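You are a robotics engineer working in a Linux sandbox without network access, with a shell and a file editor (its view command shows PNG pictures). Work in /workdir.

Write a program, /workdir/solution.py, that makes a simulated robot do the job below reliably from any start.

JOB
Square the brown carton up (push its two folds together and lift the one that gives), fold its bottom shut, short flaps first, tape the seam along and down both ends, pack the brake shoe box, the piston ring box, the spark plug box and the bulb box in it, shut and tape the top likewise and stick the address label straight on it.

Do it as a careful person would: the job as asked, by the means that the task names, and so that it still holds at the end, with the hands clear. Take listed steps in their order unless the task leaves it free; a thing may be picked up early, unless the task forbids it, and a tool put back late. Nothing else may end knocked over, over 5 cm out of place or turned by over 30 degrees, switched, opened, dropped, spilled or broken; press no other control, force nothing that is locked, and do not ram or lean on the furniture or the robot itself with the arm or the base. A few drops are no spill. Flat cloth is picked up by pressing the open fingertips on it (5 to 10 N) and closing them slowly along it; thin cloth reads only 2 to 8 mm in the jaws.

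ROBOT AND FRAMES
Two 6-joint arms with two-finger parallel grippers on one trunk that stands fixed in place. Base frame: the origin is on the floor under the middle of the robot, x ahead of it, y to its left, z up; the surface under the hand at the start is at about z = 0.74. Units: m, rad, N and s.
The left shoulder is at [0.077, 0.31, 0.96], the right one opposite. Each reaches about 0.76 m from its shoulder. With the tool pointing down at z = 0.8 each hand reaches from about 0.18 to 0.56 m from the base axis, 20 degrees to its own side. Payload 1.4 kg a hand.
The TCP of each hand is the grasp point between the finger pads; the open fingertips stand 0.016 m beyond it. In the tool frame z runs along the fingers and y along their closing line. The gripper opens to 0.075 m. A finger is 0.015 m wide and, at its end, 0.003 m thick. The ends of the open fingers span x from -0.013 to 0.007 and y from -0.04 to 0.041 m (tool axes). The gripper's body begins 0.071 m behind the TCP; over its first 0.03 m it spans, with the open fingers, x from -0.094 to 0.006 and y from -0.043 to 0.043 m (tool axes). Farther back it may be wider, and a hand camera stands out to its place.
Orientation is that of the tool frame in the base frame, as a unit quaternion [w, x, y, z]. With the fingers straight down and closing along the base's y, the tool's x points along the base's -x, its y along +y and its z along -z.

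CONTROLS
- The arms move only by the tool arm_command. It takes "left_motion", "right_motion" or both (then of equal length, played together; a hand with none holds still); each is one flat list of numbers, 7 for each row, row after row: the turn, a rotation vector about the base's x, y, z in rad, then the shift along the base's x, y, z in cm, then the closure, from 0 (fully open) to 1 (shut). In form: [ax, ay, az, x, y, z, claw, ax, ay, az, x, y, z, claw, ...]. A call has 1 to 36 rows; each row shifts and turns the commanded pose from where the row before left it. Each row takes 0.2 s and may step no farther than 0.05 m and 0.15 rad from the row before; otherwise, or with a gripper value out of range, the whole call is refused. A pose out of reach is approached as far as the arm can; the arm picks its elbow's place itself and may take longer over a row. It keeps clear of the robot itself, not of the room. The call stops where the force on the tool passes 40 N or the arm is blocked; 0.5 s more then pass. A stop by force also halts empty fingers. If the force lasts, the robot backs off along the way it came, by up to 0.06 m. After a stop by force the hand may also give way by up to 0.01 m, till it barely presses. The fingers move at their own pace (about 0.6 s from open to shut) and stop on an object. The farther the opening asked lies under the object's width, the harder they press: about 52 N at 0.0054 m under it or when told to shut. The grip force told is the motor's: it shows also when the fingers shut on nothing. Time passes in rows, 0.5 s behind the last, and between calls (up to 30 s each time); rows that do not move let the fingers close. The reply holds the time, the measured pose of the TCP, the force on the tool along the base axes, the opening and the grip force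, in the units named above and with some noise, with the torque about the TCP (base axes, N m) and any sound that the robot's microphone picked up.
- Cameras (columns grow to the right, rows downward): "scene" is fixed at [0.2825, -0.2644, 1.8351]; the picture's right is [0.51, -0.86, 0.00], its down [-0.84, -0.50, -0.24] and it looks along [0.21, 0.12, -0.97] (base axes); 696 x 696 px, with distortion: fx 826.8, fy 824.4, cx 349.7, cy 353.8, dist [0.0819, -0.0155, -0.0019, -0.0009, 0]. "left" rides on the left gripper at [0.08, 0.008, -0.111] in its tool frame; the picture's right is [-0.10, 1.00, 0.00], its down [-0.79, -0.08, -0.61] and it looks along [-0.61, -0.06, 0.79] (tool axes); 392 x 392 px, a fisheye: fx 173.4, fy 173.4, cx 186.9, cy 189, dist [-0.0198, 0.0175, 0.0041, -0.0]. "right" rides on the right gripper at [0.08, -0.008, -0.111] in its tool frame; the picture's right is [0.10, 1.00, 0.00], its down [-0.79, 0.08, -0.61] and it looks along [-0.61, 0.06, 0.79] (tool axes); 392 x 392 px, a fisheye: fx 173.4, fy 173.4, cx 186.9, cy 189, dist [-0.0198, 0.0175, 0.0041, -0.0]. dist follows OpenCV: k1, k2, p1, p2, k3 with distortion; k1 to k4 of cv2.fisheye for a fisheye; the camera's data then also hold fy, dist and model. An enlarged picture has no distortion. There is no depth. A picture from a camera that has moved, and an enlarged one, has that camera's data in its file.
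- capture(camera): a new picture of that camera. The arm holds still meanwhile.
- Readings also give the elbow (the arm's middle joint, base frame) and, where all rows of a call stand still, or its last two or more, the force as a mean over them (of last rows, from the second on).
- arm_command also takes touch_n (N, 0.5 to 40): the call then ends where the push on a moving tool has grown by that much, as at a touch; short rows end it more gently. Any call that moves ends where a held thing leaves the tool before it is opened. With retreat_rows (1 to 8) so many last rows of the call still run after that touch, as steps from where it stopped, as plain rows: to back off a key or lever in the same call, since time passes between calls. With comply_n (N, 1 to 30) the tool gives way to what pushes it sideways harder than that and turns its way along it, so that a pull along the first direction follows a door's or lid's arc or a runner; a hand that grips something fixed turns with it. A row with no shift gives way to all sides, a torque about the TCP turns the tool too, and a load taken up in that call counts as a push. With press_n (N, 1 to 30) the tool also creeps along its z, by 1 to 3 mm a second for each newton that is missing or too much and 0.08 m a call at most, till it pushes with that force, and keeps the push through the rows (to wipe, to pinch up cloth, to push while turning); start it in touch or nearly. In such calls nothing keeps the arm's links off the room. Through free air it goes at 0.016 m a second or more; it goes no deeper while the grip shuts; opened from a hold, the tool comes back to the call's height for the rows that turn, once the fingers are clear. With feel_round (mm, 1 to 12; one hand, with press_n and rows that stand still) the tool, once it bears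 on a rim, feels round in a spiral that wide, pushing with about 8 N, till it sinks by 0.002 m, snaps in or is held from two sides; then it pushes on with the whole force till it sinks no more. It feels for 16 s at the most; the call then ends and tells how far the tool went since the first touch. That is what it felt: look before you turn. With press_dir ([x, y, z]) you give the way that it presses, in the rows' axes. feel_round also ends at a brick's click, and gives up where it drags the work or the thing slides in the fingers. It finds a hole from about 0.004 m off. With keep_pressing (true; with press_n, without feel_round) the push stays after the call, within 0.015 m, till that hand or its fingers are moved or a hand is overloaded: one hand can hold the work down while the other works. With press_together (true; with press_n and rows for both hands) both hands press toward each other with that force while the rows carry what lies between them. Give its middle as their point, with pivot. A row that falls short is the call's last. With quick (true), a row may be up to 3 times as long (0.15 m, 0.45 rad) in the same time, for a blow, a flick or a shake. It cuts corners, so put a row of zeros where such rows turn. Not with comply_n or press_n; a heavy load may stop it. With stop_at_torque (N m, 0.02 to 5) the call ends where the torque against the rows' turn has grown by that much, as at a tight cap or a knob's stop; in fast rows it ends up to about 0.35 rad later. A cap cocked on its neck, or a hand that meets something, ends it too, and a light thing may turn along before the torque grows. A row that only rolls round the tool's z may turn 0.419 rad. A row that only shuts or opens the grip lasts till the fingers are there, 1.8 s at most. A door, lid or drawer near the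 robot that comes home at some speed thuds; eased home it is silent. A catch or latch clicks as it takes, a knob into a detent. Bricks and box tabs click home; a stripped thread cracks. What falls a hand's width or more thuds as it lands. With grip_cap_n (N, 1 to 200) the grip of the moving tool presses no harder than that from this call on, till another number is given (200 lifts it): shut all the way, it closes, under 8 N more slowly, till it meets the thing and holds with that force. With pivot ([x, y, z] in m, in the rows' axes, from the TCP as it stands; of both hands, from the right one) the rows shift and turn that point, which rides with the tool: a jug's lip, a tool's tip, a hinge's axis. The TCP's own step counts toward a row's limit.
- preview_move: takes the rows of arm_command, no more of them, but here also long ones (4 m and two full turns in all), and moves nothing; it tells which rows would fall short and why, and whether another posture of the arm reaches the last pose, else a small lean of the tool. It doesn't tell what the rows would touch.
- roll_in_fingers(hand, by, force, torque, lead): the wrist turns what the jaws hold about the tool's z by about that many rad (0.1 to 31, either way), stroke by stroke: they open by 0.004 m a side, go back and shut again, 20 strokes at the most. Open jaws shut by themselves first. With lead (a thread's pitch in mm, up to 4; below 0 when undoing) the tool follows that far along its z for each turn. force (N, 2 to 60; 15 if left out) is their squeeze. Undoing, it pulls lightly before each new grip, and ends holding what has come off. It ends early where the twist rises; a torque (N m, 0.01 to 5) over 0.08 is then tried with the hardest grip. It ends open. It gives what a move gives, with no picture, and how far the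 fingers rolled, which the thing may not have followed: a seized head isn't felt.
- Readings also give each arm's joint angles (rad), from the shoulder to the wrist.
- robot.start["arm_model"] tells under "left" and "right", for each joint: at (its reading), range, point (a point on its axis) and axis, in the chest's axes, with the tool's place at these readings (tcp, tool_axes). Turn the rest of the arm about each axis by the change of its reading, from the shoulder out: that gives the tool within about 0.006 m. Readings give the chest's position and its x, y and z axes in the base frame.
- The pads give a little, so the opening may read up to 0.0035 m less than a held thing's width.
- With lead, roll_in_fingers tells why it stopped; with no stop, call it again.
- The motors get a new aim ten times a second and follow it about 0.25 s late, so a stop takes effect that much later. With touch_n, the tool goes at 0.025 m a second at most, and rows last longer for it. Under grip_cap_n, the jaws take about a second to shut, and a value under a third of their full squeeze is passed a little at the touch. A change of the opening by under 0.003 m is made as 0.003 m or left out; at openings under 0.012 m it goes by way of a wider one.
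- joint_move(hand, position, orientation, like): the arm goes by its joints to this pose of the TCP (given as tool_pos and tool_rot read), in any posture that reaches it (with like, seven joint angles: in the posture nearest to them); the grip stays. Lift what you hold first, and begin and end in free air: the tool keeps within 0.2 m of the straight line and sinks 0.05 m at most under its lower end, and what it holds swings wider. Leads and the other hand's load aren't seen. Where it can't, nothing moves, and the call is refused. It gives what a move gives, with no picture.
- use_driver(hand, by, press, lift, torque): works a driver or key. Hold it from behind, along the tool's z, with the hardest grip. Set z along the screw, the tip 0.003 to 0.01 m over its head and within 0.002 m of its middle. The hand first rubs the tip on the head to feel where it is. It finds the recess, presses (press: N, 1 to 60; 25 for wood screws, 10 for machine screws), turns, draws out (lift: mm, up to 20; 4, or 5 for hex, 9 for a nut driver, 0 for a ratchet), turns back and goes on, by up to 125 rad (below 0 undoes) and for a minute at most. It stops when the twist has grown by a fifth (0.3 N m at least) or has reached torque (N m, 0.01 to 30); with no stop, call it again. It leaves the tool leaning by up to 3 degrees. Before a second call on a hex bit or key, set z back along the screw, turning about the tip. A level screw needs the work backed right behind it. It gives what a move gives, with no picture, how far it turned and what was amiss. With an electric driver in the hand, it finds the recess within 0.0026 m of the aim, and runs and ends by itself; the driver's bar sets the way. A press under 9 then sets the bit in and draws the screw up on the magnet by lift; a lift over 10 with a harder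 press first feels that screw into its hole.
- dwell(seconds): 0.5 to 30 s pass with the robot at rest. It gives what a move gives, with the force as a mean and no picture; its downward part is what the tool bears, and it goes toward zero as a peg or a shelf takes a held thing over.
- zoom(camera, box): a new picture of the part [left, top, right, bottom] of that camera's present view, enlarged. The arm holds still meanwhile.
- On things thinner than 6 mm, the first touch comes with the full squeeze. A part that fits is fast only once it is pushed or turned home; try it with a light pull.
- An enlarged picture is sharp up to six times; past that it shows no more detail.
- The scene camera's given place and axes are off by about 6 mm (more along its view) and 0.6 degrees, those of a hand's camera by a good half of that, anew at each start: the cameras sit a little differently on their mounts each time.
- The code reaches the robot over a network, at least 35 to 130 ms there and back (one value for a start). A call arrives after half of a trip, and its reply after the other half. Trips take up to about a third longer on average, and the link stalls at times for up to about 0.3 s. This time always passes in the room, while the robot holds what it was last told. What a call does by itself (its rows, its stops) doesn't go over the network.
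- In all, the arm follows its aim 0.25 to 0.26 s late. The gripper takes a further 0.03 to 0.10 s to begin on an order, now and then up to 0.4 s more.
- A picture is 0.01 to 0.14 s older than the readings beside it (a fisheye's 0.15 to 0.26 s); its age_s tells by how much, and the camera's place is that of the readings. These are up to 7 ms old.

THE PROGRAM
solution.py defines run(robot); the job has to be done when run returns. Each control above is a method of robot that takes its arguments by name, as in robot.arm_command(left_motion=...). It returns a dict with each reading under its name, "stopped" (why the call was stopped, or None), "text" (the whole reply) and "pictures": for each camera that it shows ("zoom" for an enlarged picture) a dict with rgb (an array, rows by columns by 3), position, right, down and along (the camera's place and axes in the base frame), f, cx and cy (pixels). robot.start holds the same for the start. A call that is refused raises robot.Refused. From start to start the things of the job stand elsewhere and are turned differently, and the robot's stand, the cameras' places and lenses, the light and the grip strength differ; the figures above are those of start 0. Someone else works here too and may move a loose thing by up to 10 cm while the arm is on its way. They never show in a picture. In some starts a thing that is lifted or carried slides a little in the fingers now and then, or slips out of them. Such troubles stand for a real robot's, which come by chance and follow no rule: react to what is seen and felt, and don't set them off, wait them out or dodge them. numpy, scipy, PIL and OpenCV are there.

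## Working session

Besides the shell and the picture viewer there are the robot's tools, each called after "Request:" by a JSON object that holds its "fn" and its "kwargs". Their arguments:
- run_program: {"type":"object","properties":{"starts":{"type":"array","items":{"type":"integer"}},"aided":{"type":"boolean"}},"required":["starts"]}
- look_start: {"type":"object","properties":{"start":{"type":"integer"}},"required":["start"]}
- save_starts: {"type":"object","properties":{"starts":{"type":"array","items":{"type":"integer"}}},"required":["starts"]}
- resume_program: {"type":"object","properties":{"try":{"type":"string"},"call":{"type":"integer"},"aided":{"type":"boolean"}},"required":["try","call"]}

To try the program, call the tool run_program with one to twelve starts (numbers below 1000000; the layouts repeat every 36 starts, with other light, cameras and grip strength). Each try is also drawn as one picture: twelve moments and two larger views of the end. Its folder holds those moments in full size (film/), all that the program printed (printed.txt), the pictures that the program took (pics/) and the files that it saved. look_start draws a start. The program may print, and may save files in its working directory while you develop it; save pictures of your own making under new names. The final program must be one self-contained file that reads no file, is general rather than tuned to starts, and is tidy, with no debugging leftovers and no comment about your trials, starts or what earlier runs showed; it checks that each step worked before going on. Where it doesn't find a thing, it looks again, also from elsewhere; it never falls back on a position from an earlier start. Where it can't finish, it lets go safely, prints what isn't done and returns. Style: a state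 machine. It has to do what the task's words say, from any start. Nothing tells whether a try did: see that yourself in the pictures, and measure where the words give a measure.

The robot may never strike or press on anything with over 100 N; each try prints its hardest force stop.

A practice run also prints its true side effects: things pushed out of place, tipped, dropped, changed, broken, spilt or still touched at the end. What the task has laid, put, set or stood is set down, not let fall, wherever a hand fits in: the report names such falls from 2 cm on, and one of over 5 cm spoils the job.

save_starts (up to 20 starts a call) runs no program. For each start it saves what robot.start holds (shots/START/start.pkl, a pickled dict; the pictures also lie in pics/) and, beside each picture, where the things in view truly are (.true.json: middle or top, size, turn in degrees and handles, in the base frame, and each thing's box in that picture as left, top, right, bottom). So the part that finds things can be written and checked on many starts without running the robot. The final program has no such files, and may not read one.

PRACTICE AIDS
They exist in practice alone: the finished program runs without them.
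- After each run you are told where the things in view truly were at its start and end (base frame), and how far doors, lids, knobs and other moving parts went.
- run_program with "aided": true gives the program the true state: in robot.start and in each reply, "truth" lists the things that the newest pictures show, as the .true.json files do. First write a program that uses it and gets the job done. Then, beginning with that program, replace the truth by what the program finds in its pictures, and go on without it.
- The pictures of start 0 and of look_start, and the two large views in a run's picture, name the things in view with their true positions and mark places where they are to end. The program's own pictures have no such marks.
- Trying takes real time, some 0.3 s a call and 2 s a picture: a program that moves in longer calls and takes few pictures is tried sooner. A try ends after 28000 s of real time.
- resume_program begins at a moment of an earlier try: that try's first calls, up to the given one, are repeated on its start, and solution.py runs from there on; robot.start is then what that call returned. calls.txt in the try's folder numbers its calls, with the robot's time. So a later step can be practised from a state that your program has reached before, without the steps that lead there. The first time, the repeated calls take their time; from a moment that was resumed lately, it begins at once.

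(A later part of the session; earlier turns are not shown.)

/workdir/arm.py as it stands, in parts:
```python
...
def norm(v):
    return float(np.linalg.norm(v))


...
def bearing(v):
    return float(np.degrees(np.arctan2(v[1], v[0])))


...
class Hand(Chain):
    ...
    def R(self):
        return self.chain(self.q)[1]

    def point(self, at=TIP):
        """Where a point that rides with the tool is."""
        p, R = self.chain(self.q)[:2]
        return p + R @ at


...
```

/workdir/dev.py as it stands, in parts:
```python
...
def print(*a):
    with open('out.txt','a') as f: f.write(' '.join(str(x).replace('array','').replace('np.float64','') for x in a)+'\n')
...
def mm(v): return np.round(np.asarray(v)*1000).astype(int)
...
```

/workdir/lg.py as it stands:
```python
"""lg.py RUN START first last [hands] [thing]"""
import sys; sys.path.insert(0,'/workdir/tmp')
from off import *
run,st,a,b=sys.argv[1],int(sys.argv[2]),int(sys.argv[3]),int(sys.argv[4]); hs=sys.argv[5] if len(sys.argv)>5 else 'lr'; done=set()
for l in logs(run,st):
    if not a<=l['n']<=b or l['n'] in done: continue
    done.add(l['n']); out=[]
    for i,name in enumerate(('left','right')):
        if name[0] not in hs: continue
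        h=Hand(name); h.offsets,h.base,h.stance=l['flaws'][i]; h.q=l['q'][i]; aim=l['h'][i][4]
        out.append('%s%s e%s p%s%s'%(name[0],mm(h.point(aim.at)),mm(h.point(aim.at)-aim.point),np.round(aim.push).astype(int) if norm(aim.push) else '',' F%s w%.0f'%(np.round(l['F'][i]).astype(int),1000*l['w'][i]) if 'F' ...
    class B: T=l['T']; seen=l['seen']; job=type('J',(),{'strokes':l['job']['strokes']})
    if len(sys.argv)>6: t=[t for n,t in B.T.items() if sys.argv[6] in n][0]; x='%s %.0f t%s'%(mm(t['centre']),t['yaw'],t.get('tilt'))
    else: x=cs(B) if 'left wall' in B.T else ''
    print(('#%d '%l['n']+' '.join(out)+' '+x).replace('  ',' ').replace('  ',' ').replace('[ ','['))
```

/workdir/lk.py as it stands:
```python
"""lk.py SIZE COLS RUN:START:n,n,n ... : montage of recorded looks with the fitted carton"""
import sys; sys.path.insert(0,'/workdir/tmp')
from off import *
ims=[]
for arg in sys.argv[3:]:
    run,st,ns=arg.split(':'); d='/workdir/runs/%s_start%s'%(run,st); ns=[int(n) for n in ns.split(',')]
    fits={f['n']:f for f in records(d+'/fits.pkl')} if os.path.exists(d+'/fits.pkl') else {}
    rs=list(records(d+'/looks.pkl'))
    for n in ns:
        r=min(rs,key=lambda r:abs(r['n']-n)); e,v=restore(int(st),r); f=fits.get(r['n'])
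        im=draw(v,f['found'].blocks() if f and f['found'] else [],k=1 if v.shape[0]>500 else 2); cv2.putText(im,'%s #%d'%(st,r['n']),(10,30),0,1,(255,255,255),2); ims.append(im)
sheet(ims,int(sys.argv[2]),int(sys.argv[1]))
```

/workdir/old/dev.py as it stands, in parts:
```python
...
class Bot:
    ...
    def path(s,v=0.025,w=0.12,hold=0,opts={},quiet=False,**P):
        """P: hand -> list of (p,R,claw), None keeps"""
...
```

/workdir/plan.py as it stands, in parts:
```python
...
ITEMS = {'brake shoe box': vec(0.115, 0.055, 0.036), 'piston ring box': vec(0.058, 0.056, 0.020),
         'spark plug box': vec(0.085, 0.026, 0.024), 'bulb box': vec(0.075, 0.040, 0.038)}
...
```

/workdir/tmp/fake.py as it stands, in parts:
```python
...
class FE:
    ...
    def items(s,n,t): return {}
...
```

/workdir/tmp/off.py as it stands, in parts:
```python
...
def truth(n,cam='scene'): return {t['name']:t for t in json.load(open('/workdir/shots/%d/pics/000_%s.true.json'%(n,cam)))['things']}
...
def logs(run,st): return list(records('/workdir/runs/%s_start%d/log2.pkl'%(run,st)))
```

```bash
cd /workdir && python3 - <<'E'
import sys; sys.path.insert(0,'tmp')
from off import *
for st,hi in ((6,330),(1,200),(15,250)):
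    last=None; print('start',st)
    for l in logs('106',st):
        if l['n']>hi: break
        j=l['job']; s=(j['held'] and j['held'][:2], tuple((n[:5],tuple(np.round(l['T'][n]['centre'][:2],2))) for n in l['T'] if any(k in n for k in ITEMS)))
        if s[0]!=last and l['n']>58: print(' #%d'%l['n'],s[0],' '.join('%s(%.2f,%.2f)'%(n,*c) for n,c in s[1])); last=s[0]
E
python3 lg.py 106 1 108 135 lr spark | cut -c1-170
```

```text
start 6
 #79 ('left', 'spark plug box') brake(0.35,-0.09) pisto(0.50,-0.02) spark(0.43,0.09) bulb (0.59,-0.03)
 #83 None brake(0.35,-0.09) pisto(0.50,-0.02) spark(0.39,0.25) bulb (0.59,-0.03)
 #103 ('left', 'brake shoe box') brake(0.35,-0.10) pisto(0.50,-0.02) spark(0.39,0.25) bulb (0.59,-0.03)
 #107 None brake(0.36,0.15) pisto(0.50,-0.02) spark(0.39,0.25) bulb (0.59,-0.03)
 #123 ('left', 'piston ring box') brake(0.36,0.15) pisto(0.50,-0.02) spark(0.39,0.25) bulb (0.59,-0.03)
 #127 None brake(0.36,0.15) pisto(0.49,0.22) spark(0.39,0.25) bulb (0.59,-0.03)
 #147 ('right', 'bulb box') brake(0.36,0.15) pisto(0.49,0.22) spark(0.39,0.25) bulb (0.60,-0.03)
 #151 None brake(0.36,0.15) pisto(0.49,0.22) spark(0.39,0.25) bulb (0.32,0.04)
 #166 ('right', 'bulb box') brake(0.36,0.15) pisto(0.49,0.22) spark(0.39,0.25) bulb (0.32,0.05)
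 #170 None brake(0.36,0.15) pisto(0.49,0.22) spark(0.39,0.25) bulb (0.32,0.05)
 #186 ('right', 'bulb box') brake(0.36,0.15) pisto(0.49,0.22) spark(0.39,0.25) bulb (0.32,0.05)
 #190 None brake(0.36,0.15) pisto(0.49,0.22) spark(0.39,0.25) bulb (0.32,0.05)
 #208 ('right', 'bulb box') brake(0.36,0.15) pisto(0.49,0.22) spark(0.39,0.25) bulb (0.32,0.05)
 #212 None brake(0.36,0.15) pisto(0.49,0.22) spark(0.39,0.25) bulb (0.32,0.05)
 #230 ('right', 'bulb box') brake(0.36,0.15) pisto(0.49,0.22) spark(0.39,0.25) bulb (0.32,0.05)
 #234 None brake(0.36,0.15) pisto(0.49,0.22) spark(0.39,0.25) bulb (0.31,0.05)
 #254 ('right', 'bulb box') brake(0.36,0.15) pisto(0.49,0.22) spark(0.39,0.25) bulb (0.32,0.05)
 #258 None brake(0.36,0.15) pisto(0.49,0.22) spark(0.39,0.25) bulb (0.32,0.05)
 #276 ('right', 'bulb box') brake(0.36,0.15) pisto(0.49,0.22) spark(0.39,0.25) bulb (0.32,0.05)
 #280 None brake(0.36,0.15) pisto(0.49,0.22) spark(0.39,0.25) bulb (0.32,0.05)
 #296 ('right', 'bulb box') brake(0.36,0.15) pisto(0.49,0.22) spark(0.39,0.25) bulb (0.32,0.05)
 #300 None brake(0.36,0.15) pisto(0.49,0.22) spark(0.39,0.25) bulb (0.32,0.05)
 #317 ('right', 'bulb box') brake(0.36,0.15) pisto(0.49,0.22) spark(0.39,0.25) bulb (0.32,0.05)
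 #321 None brake(0.36,0.15) pisto(0.49,0.22) spark(0.39,0.25) bulb (0.32,0.05)
start 1
 #77 ('left', 'brake shoe box') brake(0.38,0.05) pisto(0.53,0.02) spark(0.73,-0.00) bulb (0.39,0.21)
 #81 None brake(0.52,0.29) pisto(0.53,0.02) spark(0.73,-0.00) bulb (0.39,0.21)
 #96 ('left', 'piston ring box') brake(0.52,0.29) pisto(0.53,0.02) spark(0.73,-0.00) bulb (0.39,0.21)
 #100 None brake(0.52,0.29) pisto(0.32,0.28) spark(0.73,-0.00) bulb (0.39,0.21)
start 15
 #77 ('left', 'bulb box') brake(0.46,-0.04) pisto(0.33,0.17) spark(0.62,-0.03) bulb (0.28,0.03)
 #81 None brake(0.46,-0.04) pisto(0.33,0.17) spark(0.62,-0.03) bulb (0.43,0.29)
 #99 ('left', 'brake shoe box') brake(0.47,-0.04) pisto(0.33,0.17) spark(0.62,-0.03) bulb (0.43,0.29)
 #103 None brake(0.30,0.29) pisto(0.33,0.17) spark(0.62,-0.03) bulb (0.43,0.29)
 #241 ('left', 'spark plug box') brake(0.30,0.29) pisto(0.33,0.17) spark(0.58,-0.04) bulb (0.43,0.29)
 #245 None brake(0.30,0.29) pisto(0.33,0.17) spark(0.55,0.29) bulb (0.43,0.29)
#108 l[219 500 1006] e[-1 0 6] p F[0 -1 -2] w65 r[704 -20 802] e[0 1 -1] p F[-9 -4 0] w0 [728 -3 752] -147 t0
#109 l[219 500 1006] e[-1 0 6] p F[0 -1 -2] w65 r[703 -20 802] e[0 1 -1] p F[-9 -4 1] w0 [728 -3 752] -147 t0
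#110 l[219 500 1006] e[-1 0 6] p F[0 0 -1] w65 r[627 -54 790] e[-4 1 -18] p F[0 -1 -3] w0 [728 -3 752] -147 t0
#111 l[220 501 1007] e[0 1 7] p F[0 -1 -2] w65 r[220 -505 1006] e[0 -5 6] p F[2 0 2] w0 [728 -3 752] -147 t0
#112 l[220 501 1007] e[0 1 7] p F[0 -1 -2] w65 r[220 -505 1006] e[0 -5 6] p F[2 0 2] w0 [728 -3 752] -147 t0
#113 l[220 501 1008] e[0 1 8] p F[0 0 -1] w65 r[701 -21 797] e[-3 1 -6] p F[-9 -4 2] w0 [728 -3 752] -147 t0
#114 l[220 501 1008] e[0 1 8] p F[0 -1 -2] w65 r[702 -20 799] e[-2 2 -4] p F[-8 -4 2] w0 [728 -3 752] -147 t0
#115 l[220 501 1008] e[0 1 8] p F[0 0 -3] w65 r[703 -22 796] e[-1 -1 -7] p F[8 4 0] w0 [728 -3 752] -147 t0
#116 l[220 501 1008] e[0 1 8] p F[0 0 -1] w65 r[703 -22 795] e[-1 0 -8] p F[7 4 -2] w0 [728 -3 752] -147 t0
#117 l[220 501 1008] e[0 1 8] p F[1 0 -2] w65 r[704 -20 803] e[0 2 0] p F[-2 -1 -2] w0 [728 -3 752] -147 t0
#118 l[220 501 1008] e[0 1 8] p F[0 -1 -1] w65 r[704 -20 803] e[0 1 0] p F[-2 -1 -2] w0 [728 -3 752] -147 t0
#119 l[220 501 1009] e[0 1 9] p F[-1 0 -2] w65 r[632 -53 805] e[1 1 -3] p F[0 -1 -3] w0 [736 1 752] -147 t0
#120 l[220 502 1009] e[0 2 9] p F[0 -1 -1] w65 r[220 -501 1010] e[0 -1 10] p F[1 -1 2] w0 [736 1 752] -147 t0
#121 l[220 502 1009] e[0 2 9] p F[0 -1 -1] w65 r[220 -501 1010] e[0 -1 10] p F[1 -1 2] w0 [736 1 752] -147 t0
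#122 l[220 502 1010] e[0 2 10] p F[0 1 -1] w65 r[713 -18 811] e[2 0 8] p F[-10 -5 1] w0 [736 1 752] -147 t0
#123 l[220 502 1010] e[0 2 10] p F[1 0 0] w65 r[713 -17 812] e[2 1 9] p F[-10 -5 1] w0 [736 1 752] -147 t0
#124 l[220 502 1010] e[0 2 10] p F[0 0 0] w65 r[708 -17 796] e[-3 0 -7] p F[2 0 2] w0 [736 1 752] -147 t0
#125 l[220 502 1010] e[0 2 10] p F[0 0 0] w65 r[709 -17 796] e[-2 1 -7] p F[2 1 1] w0 [736 1 752] -147 t0
#126 l[220 502 1010] e[0 2 10] p F[1 0 -1] w65 r[711 -18 806] e[0 0 3] p F[-9 -4 0] w0 [736 1 752] -147 t0
#127 l[220 502 1010] e[0 2 10] p F[-1 0 0] w65 r[712 -18 807] e[1 0 4] p F[-10 -4 0] w0 [736 1 752] -147 t0
#128 l[220 502 1010] e[0 2 10] p F[1 0 0] w65 r[712 -17 806] e[1 1 3] p F[1 1 2] w0 [736 1 752] -147 t0
#129 l[220 502 1010] e[0 2 10] p F[0 0 0] w65 r[635 -50 792] e[-3 0 -16] p F[0 0 -2] w0 [742 4 752] -147 t0
#130 l[220 502 1010] e[0 2 10] p F[0 -1 -1] w65 r[220 -499 1006] e[0 1 6] p F[1 0 2] w0 [742 4 752] -147 t0
#131 l[220 502 1010] e[0 2 10] p F[0 -1 -1] w65 r[220 -499 1006] e[0 1 6] p F[1 0 2] w0 [742 4 752] -147 t0
#132 l[220 502 1011] e[0 2 11] p F[-1 1 0] w65 r[714 -12 792] e[-4 2 -11] p F[-9 -4 1] w0 [742 4 752] -147 t0
#133 l[220 502 1011] e[0 2 11] p F[0 -1 -1] w65 r[719 -9 801] e[2 4 -2] p F[-4 -2 2] w0 [742 4 752] -147 t0
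#134 l[220 502 1011] e[0 2 11] p F[0 0 0] w65 r[713 -20 782] e[-4 -7 -21] p F[8 4 -4] w0 [742 4 752] -147 t0
#135 l[220 502 1011] e[0 2 11] p F[0 0 -1] w65 r[713 -20 784] e[-4 -6 -19] p F[7 4 -2] w0 [742 4 752] -147 t0
```

```bash
cd /workdir && python3 lk.py 600 3 106:6:61,330 106:1:61,511 106:15:61 106:23:229
```

```text
(no output)
```

View /workdir/tmp/a.png

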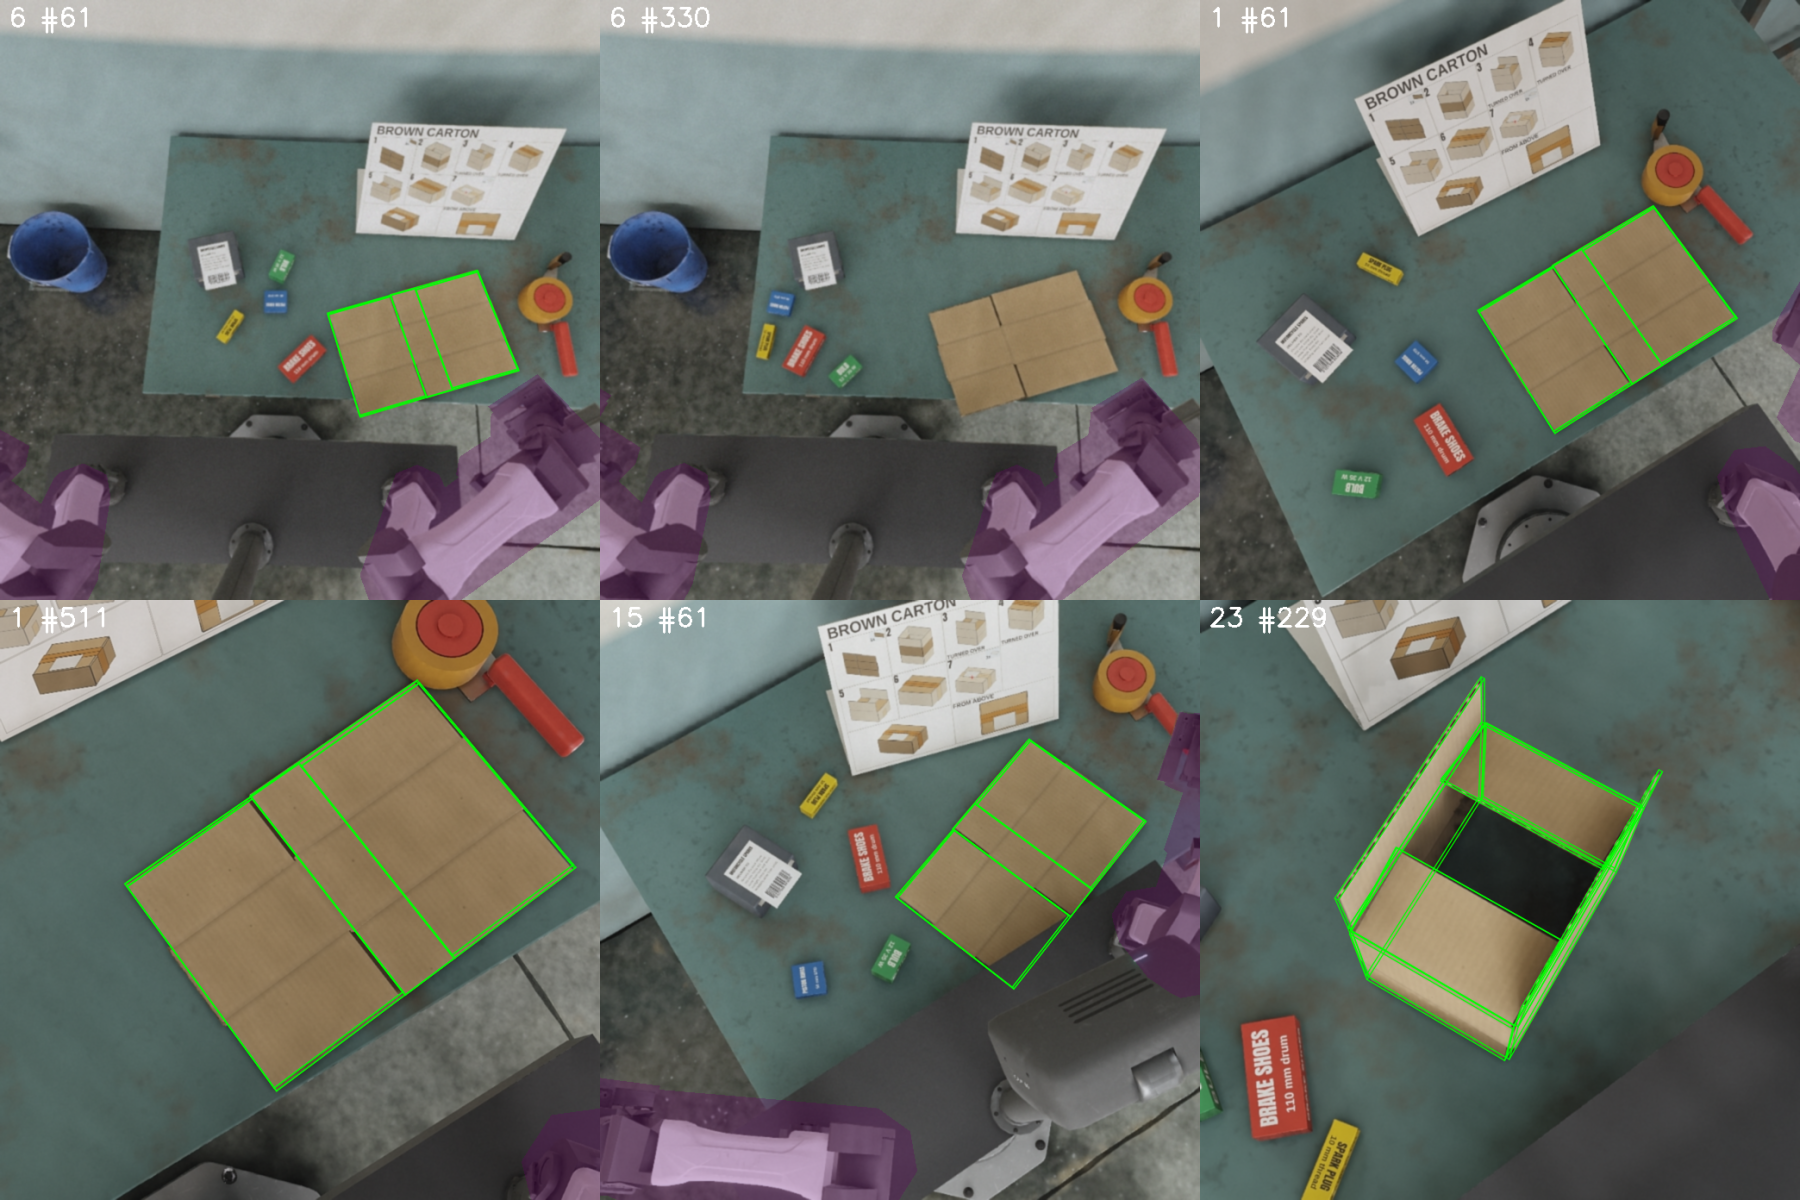

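```bash
cd /workdir && cat tmp/dry.py && python3 - <<'E'
import sys; sys.path.insert(0,'tmp')
from off import *
for n in range(36):
    T={}
    for c in ('scene','left','right'):
        try: T.update(truth(n,c))
        except Exception: pass
    s=''
    for k,t in T.items():
        if any(i in k for i in ITEMS):
            c=np.array(t['centre'][:2]); d=min(norm(c-(.06,.3)),norm(c-(.06,-.3)))
            if d>0.58: s+=' %s(%.2f,%.2f) %.2f yaw%.0f'%(k[:5],*c,d,t['yaw'])
    if s: print(n,s)
E
```

```text
"""dry run of clear on start pictures"""
import sys; sys.path.insert(0,'/workdir/tmp')
from off import *
import traceback
for n in map(int,sys.argv[1:]):
    e=eye_for(n); A=e.arms; T=truth(n); notes=[]; t0=time.time()
    if n in SF: true_mount(e,n)
    def play(commands,**o):
        for h,c in commands.items(): h.q=h.angles(h.aim); h.width=opening(h.aim.grip)
    A.play=play; A.wait=lambda t:None
    j=Job(A,e); view=e.view(); f=e.overview(view); k=T.get('brown carton'); j.carton=f.pop('carton',None) or k and Tube(k['centre'],k['yaw']+90,2)
    for name in ITEMS:
        if name in T: f[name]=true_block(T[name])
    if 'address label' in T: t=T['address label']; f['label']=Block(t['centre'],LABEL,rot(Z,t['yaw']+90))
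    miss=[x for x in [*ITEMS,'label'] if x not in f]
    if miss or not j.carton: print(n,'missing',miss); 
    if 'label' not in f or not j.carton: continue
    j.things={**f,'feeder':feeder(f['label'])}
    for m in miss: j.things[m]=lying((0.1,0.7),0,ITEMS[m])
    j.locate=lambda *a:None; e.view=lambda *a,**k:None; e.item_again=lambda v,name,item:item; j.check_held=lambda *a:None
    old=j.pick; pg=j.packing_grasps
    j.packing_grasps=lambda name,item: [(1,None)] if name in miss else pg(name,item)
    def pick(hand,name,choose):
        at=j.things[name].centre; g=old(hand,name,choose); q=hand.angles(g.pick)
        notes.append('%s %s%s m%.0f'%(hand.name[0],name.split()[0],mm(at[:2])//10,np.degrees(np.minimum(q-JOINT_LOW,JOINT_HIGH-q).min()))); return g
    j.pick=pick
    try: j.clear()
    except Trouble as x: notes.append('TROUBLE %s %s'%(x,[mm(j.things[k].centre[:2]) for k in ITEMS if k in str(x)]))
    print(n,mm(e.edges)//10,'%.0fs'%(time.time()-t0),'; '.join(notes).replace('[ ','[').replace('  ',' '),flush=True)
0  bulb (0.63,0.00) 0.64 yaw117
1  spark(0.73,-0.00) 0.73 yaw-147
2  pisto(0.66,0.13) 0.62 yaw112 spark(0.63,0.05) 0.62 yaw-7
4  bulb (0.64,-0.13) 0.61 yaw129
6  bulb (0.59,-0.03) 0.60 yaw157
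7  pisto(0.65,0.10) 0.62 yaw107
8  spark(0.58,0.02) 0.59 yaw-55
9  spark(0.60,0.08) 0.59 yaw138
11  bulb (0.62,0.04) 0.62 yaw-157
12  spark(0.66,0.08) 0.64 yaw-166
13  bulb (0.62,-0.01) 0.63 yaw46
15  spark(0.62,-0.03) 0.63 yaw113
18  bulb (0.67,-0.00) 0.68 yaw-41
19  bulb (0.64,0.01) 0.64 yaw-178
20  bulb (0.64,-0.04) 0.63 yaw2
21  bulb (0.56,0.00) 0.59 yaw-54
22  bulb (0.65,-0.07) 0.64 yaw-166
27  spark(0.64,-0.03) 0.64 yaw66
29  pisto(0.66,-0.07) 0.65 yaw-164
35  bulb (0.63,-0.08) 0.61 yaw169
```

```bash
cd /workdir && python3 lg.py 106 15 104 240 lr spark | awk '{k=$(NF-4)$(NF-3)$(NF-2); if(k!=p){print q; print $0}; p=k; q=$0}' | cut -c1-170 | head -30; python3 - <<'E'
import sys; sys.path.insert(0,'tmp')
from off import *
for st,ns in ((15,(107,108,109,110,111,112)),(1,(108,117))):
  for l in logs('106',st):
    if l['n'] in ns:
        for i,name in enumerate(('left','right')):
            aim=l['h'][i][4]
            if aim.point[2]<0.85: print(st,l['n'],name,mm(aim.point),'z',aim.R[:,2].round(2),'x',aim.R[:,0].round(2),l['q'][i].round(2),[ (mm(b.centre),round(bearing(b.R[:,0]))) for k,b in l['job']['things'].items() if 'spark' in k])
E
```

```text
#104 l[317 280 837] e[7 0 6] p F[0 -1 -2] w64 r[217 -499 999] e[-3 5 2] p F[0 0 0] w75 [625 -27 752] 113 t0
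#112 l[220 504 1010] e[0 4 10] p F[1 0 -1] w64 r[636 -59 804] e[0 2 1] p F[0 0 2] w0 [625 -27 752] 113 t0
#113 l[220 504 1011] e[0 4 11] p F[0 0 -2] w64 r[562 -91 796] e[-2 1 -12] p F[0 0 -1] w0 [604 -36 753] 117 t90
#132 l[220 504 1013] e[0 4 13] p F[1 -1 0] w64 r[591 -20 798] e[-2 -1 -5] p F[1 1 -2] w0 [604 -36 753] 117 t90
#133 l[220 504 1013] e[0 4 13] p F[0 0 -1] w64 r[520 -59 806] e[-2 -2 -2] p F[0 0 -2] w0 [605 -36 753] 116 t90
#150 l[220 504 1014] e[0 4 14] p F[0 0 1] w64 r[594 -17 803] e[1 1 0] p F[3 2 0] w0 [605 -36 753] 116 t90
#151 l[220 504 1014] e[0 4 14] p F[0 0 1] w64 r[520 -56 796] e[-3 0 -12] p F[1 0 -3] w0 [605 -35 753] 116 t90
#211 l[219 506 1003] e[-1 6 3] p F[1 1 1] w75 r[593 -17 802] e[-1 1 -1] p F[-4 -3 0] w0 [605 -35 753] 116 t90
#212 l[220 506 1003] e[0 6 3] p F[1 2 1] w75 r[520 -59 799] e[-4 -2 -9] p F[0 0 -2] w0 [606 -35 753] 116 t90
#239 l[590 -54 758] e[2 1 -1] p F[0 0 2] w55 r[218 -498 997] e[-2 2 -3] p F[2 0 2] w0 [606 -35 753] 116 t90
#240 l[590 -55 758] e[2 0 -1] p F[2 0 3] w25 r[217 -498 997] e[-3 2 -3] p F[1 0 1] w0 [585 -42 752] 134 t180
15 107 right [637 -60 803] z [ 0.53  0.23 -0.82] x [-0.75 -0.33 -0.57] [0.42 1.14 0.78 0.59 1.58 0.06] [(array([625, -34, 752]), -66)]
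15 108 right [637 -60 803] z [ 0.53  0.23 -0.82] x [-0.75 -0.33 -0.57] [0.42 1.14 0.78 0.58 1.59 0.06] [(array([625, -34, 752]), -66)]
15 109 right [637 -60 803] z [ 0.53  0.23 -0.82] x [-0.75 -0.33 -0.57] [0.42 1.15 0.77 0.59 1.59 0.06] [(array([625, -34, 752]), -66)]
15 110 right [637 -60 803] z [ 0.53  0.23 -0.82] x [-0.75 -0.33 -0.57] [0.42 1.15 0.76 0.6  1.59 0.06] [(array([625, -34, 752]), -66)]
15 111 right [637 -60 803] z [ 0.53  0.23 -0.82] x [-0.75 -0.33 -0.57] [0.42 1.15 0.76 0.6  1.59 0.06] [(array([625, -34, 752]), -66)]
15 112 right [637 -60 803] z [ 0.53  0.23 -0.82] x [-0.75 -0.33 -0.57] [0.42 1.15 0.76 0.6  1.59 0.06] [(array([625, -34, 752]), -66)]
1 108 right [704 -21 803] z [ 0.75  0.34 -0.57] x [-0.52 -0.24 -0.82] [0.44 1.24 0.8  0.11 1.61 0.  ] [(array([727,  -6, 752]), 33)]
1 117 right [704 -21 803] z [ 0.75  0.34 -0.57] x [-0.52 -0.24 -0.82] [0.44 1.24 0.8  0.11 1.62 0.01] [(array([727,  -6, 752]), 33)]
```

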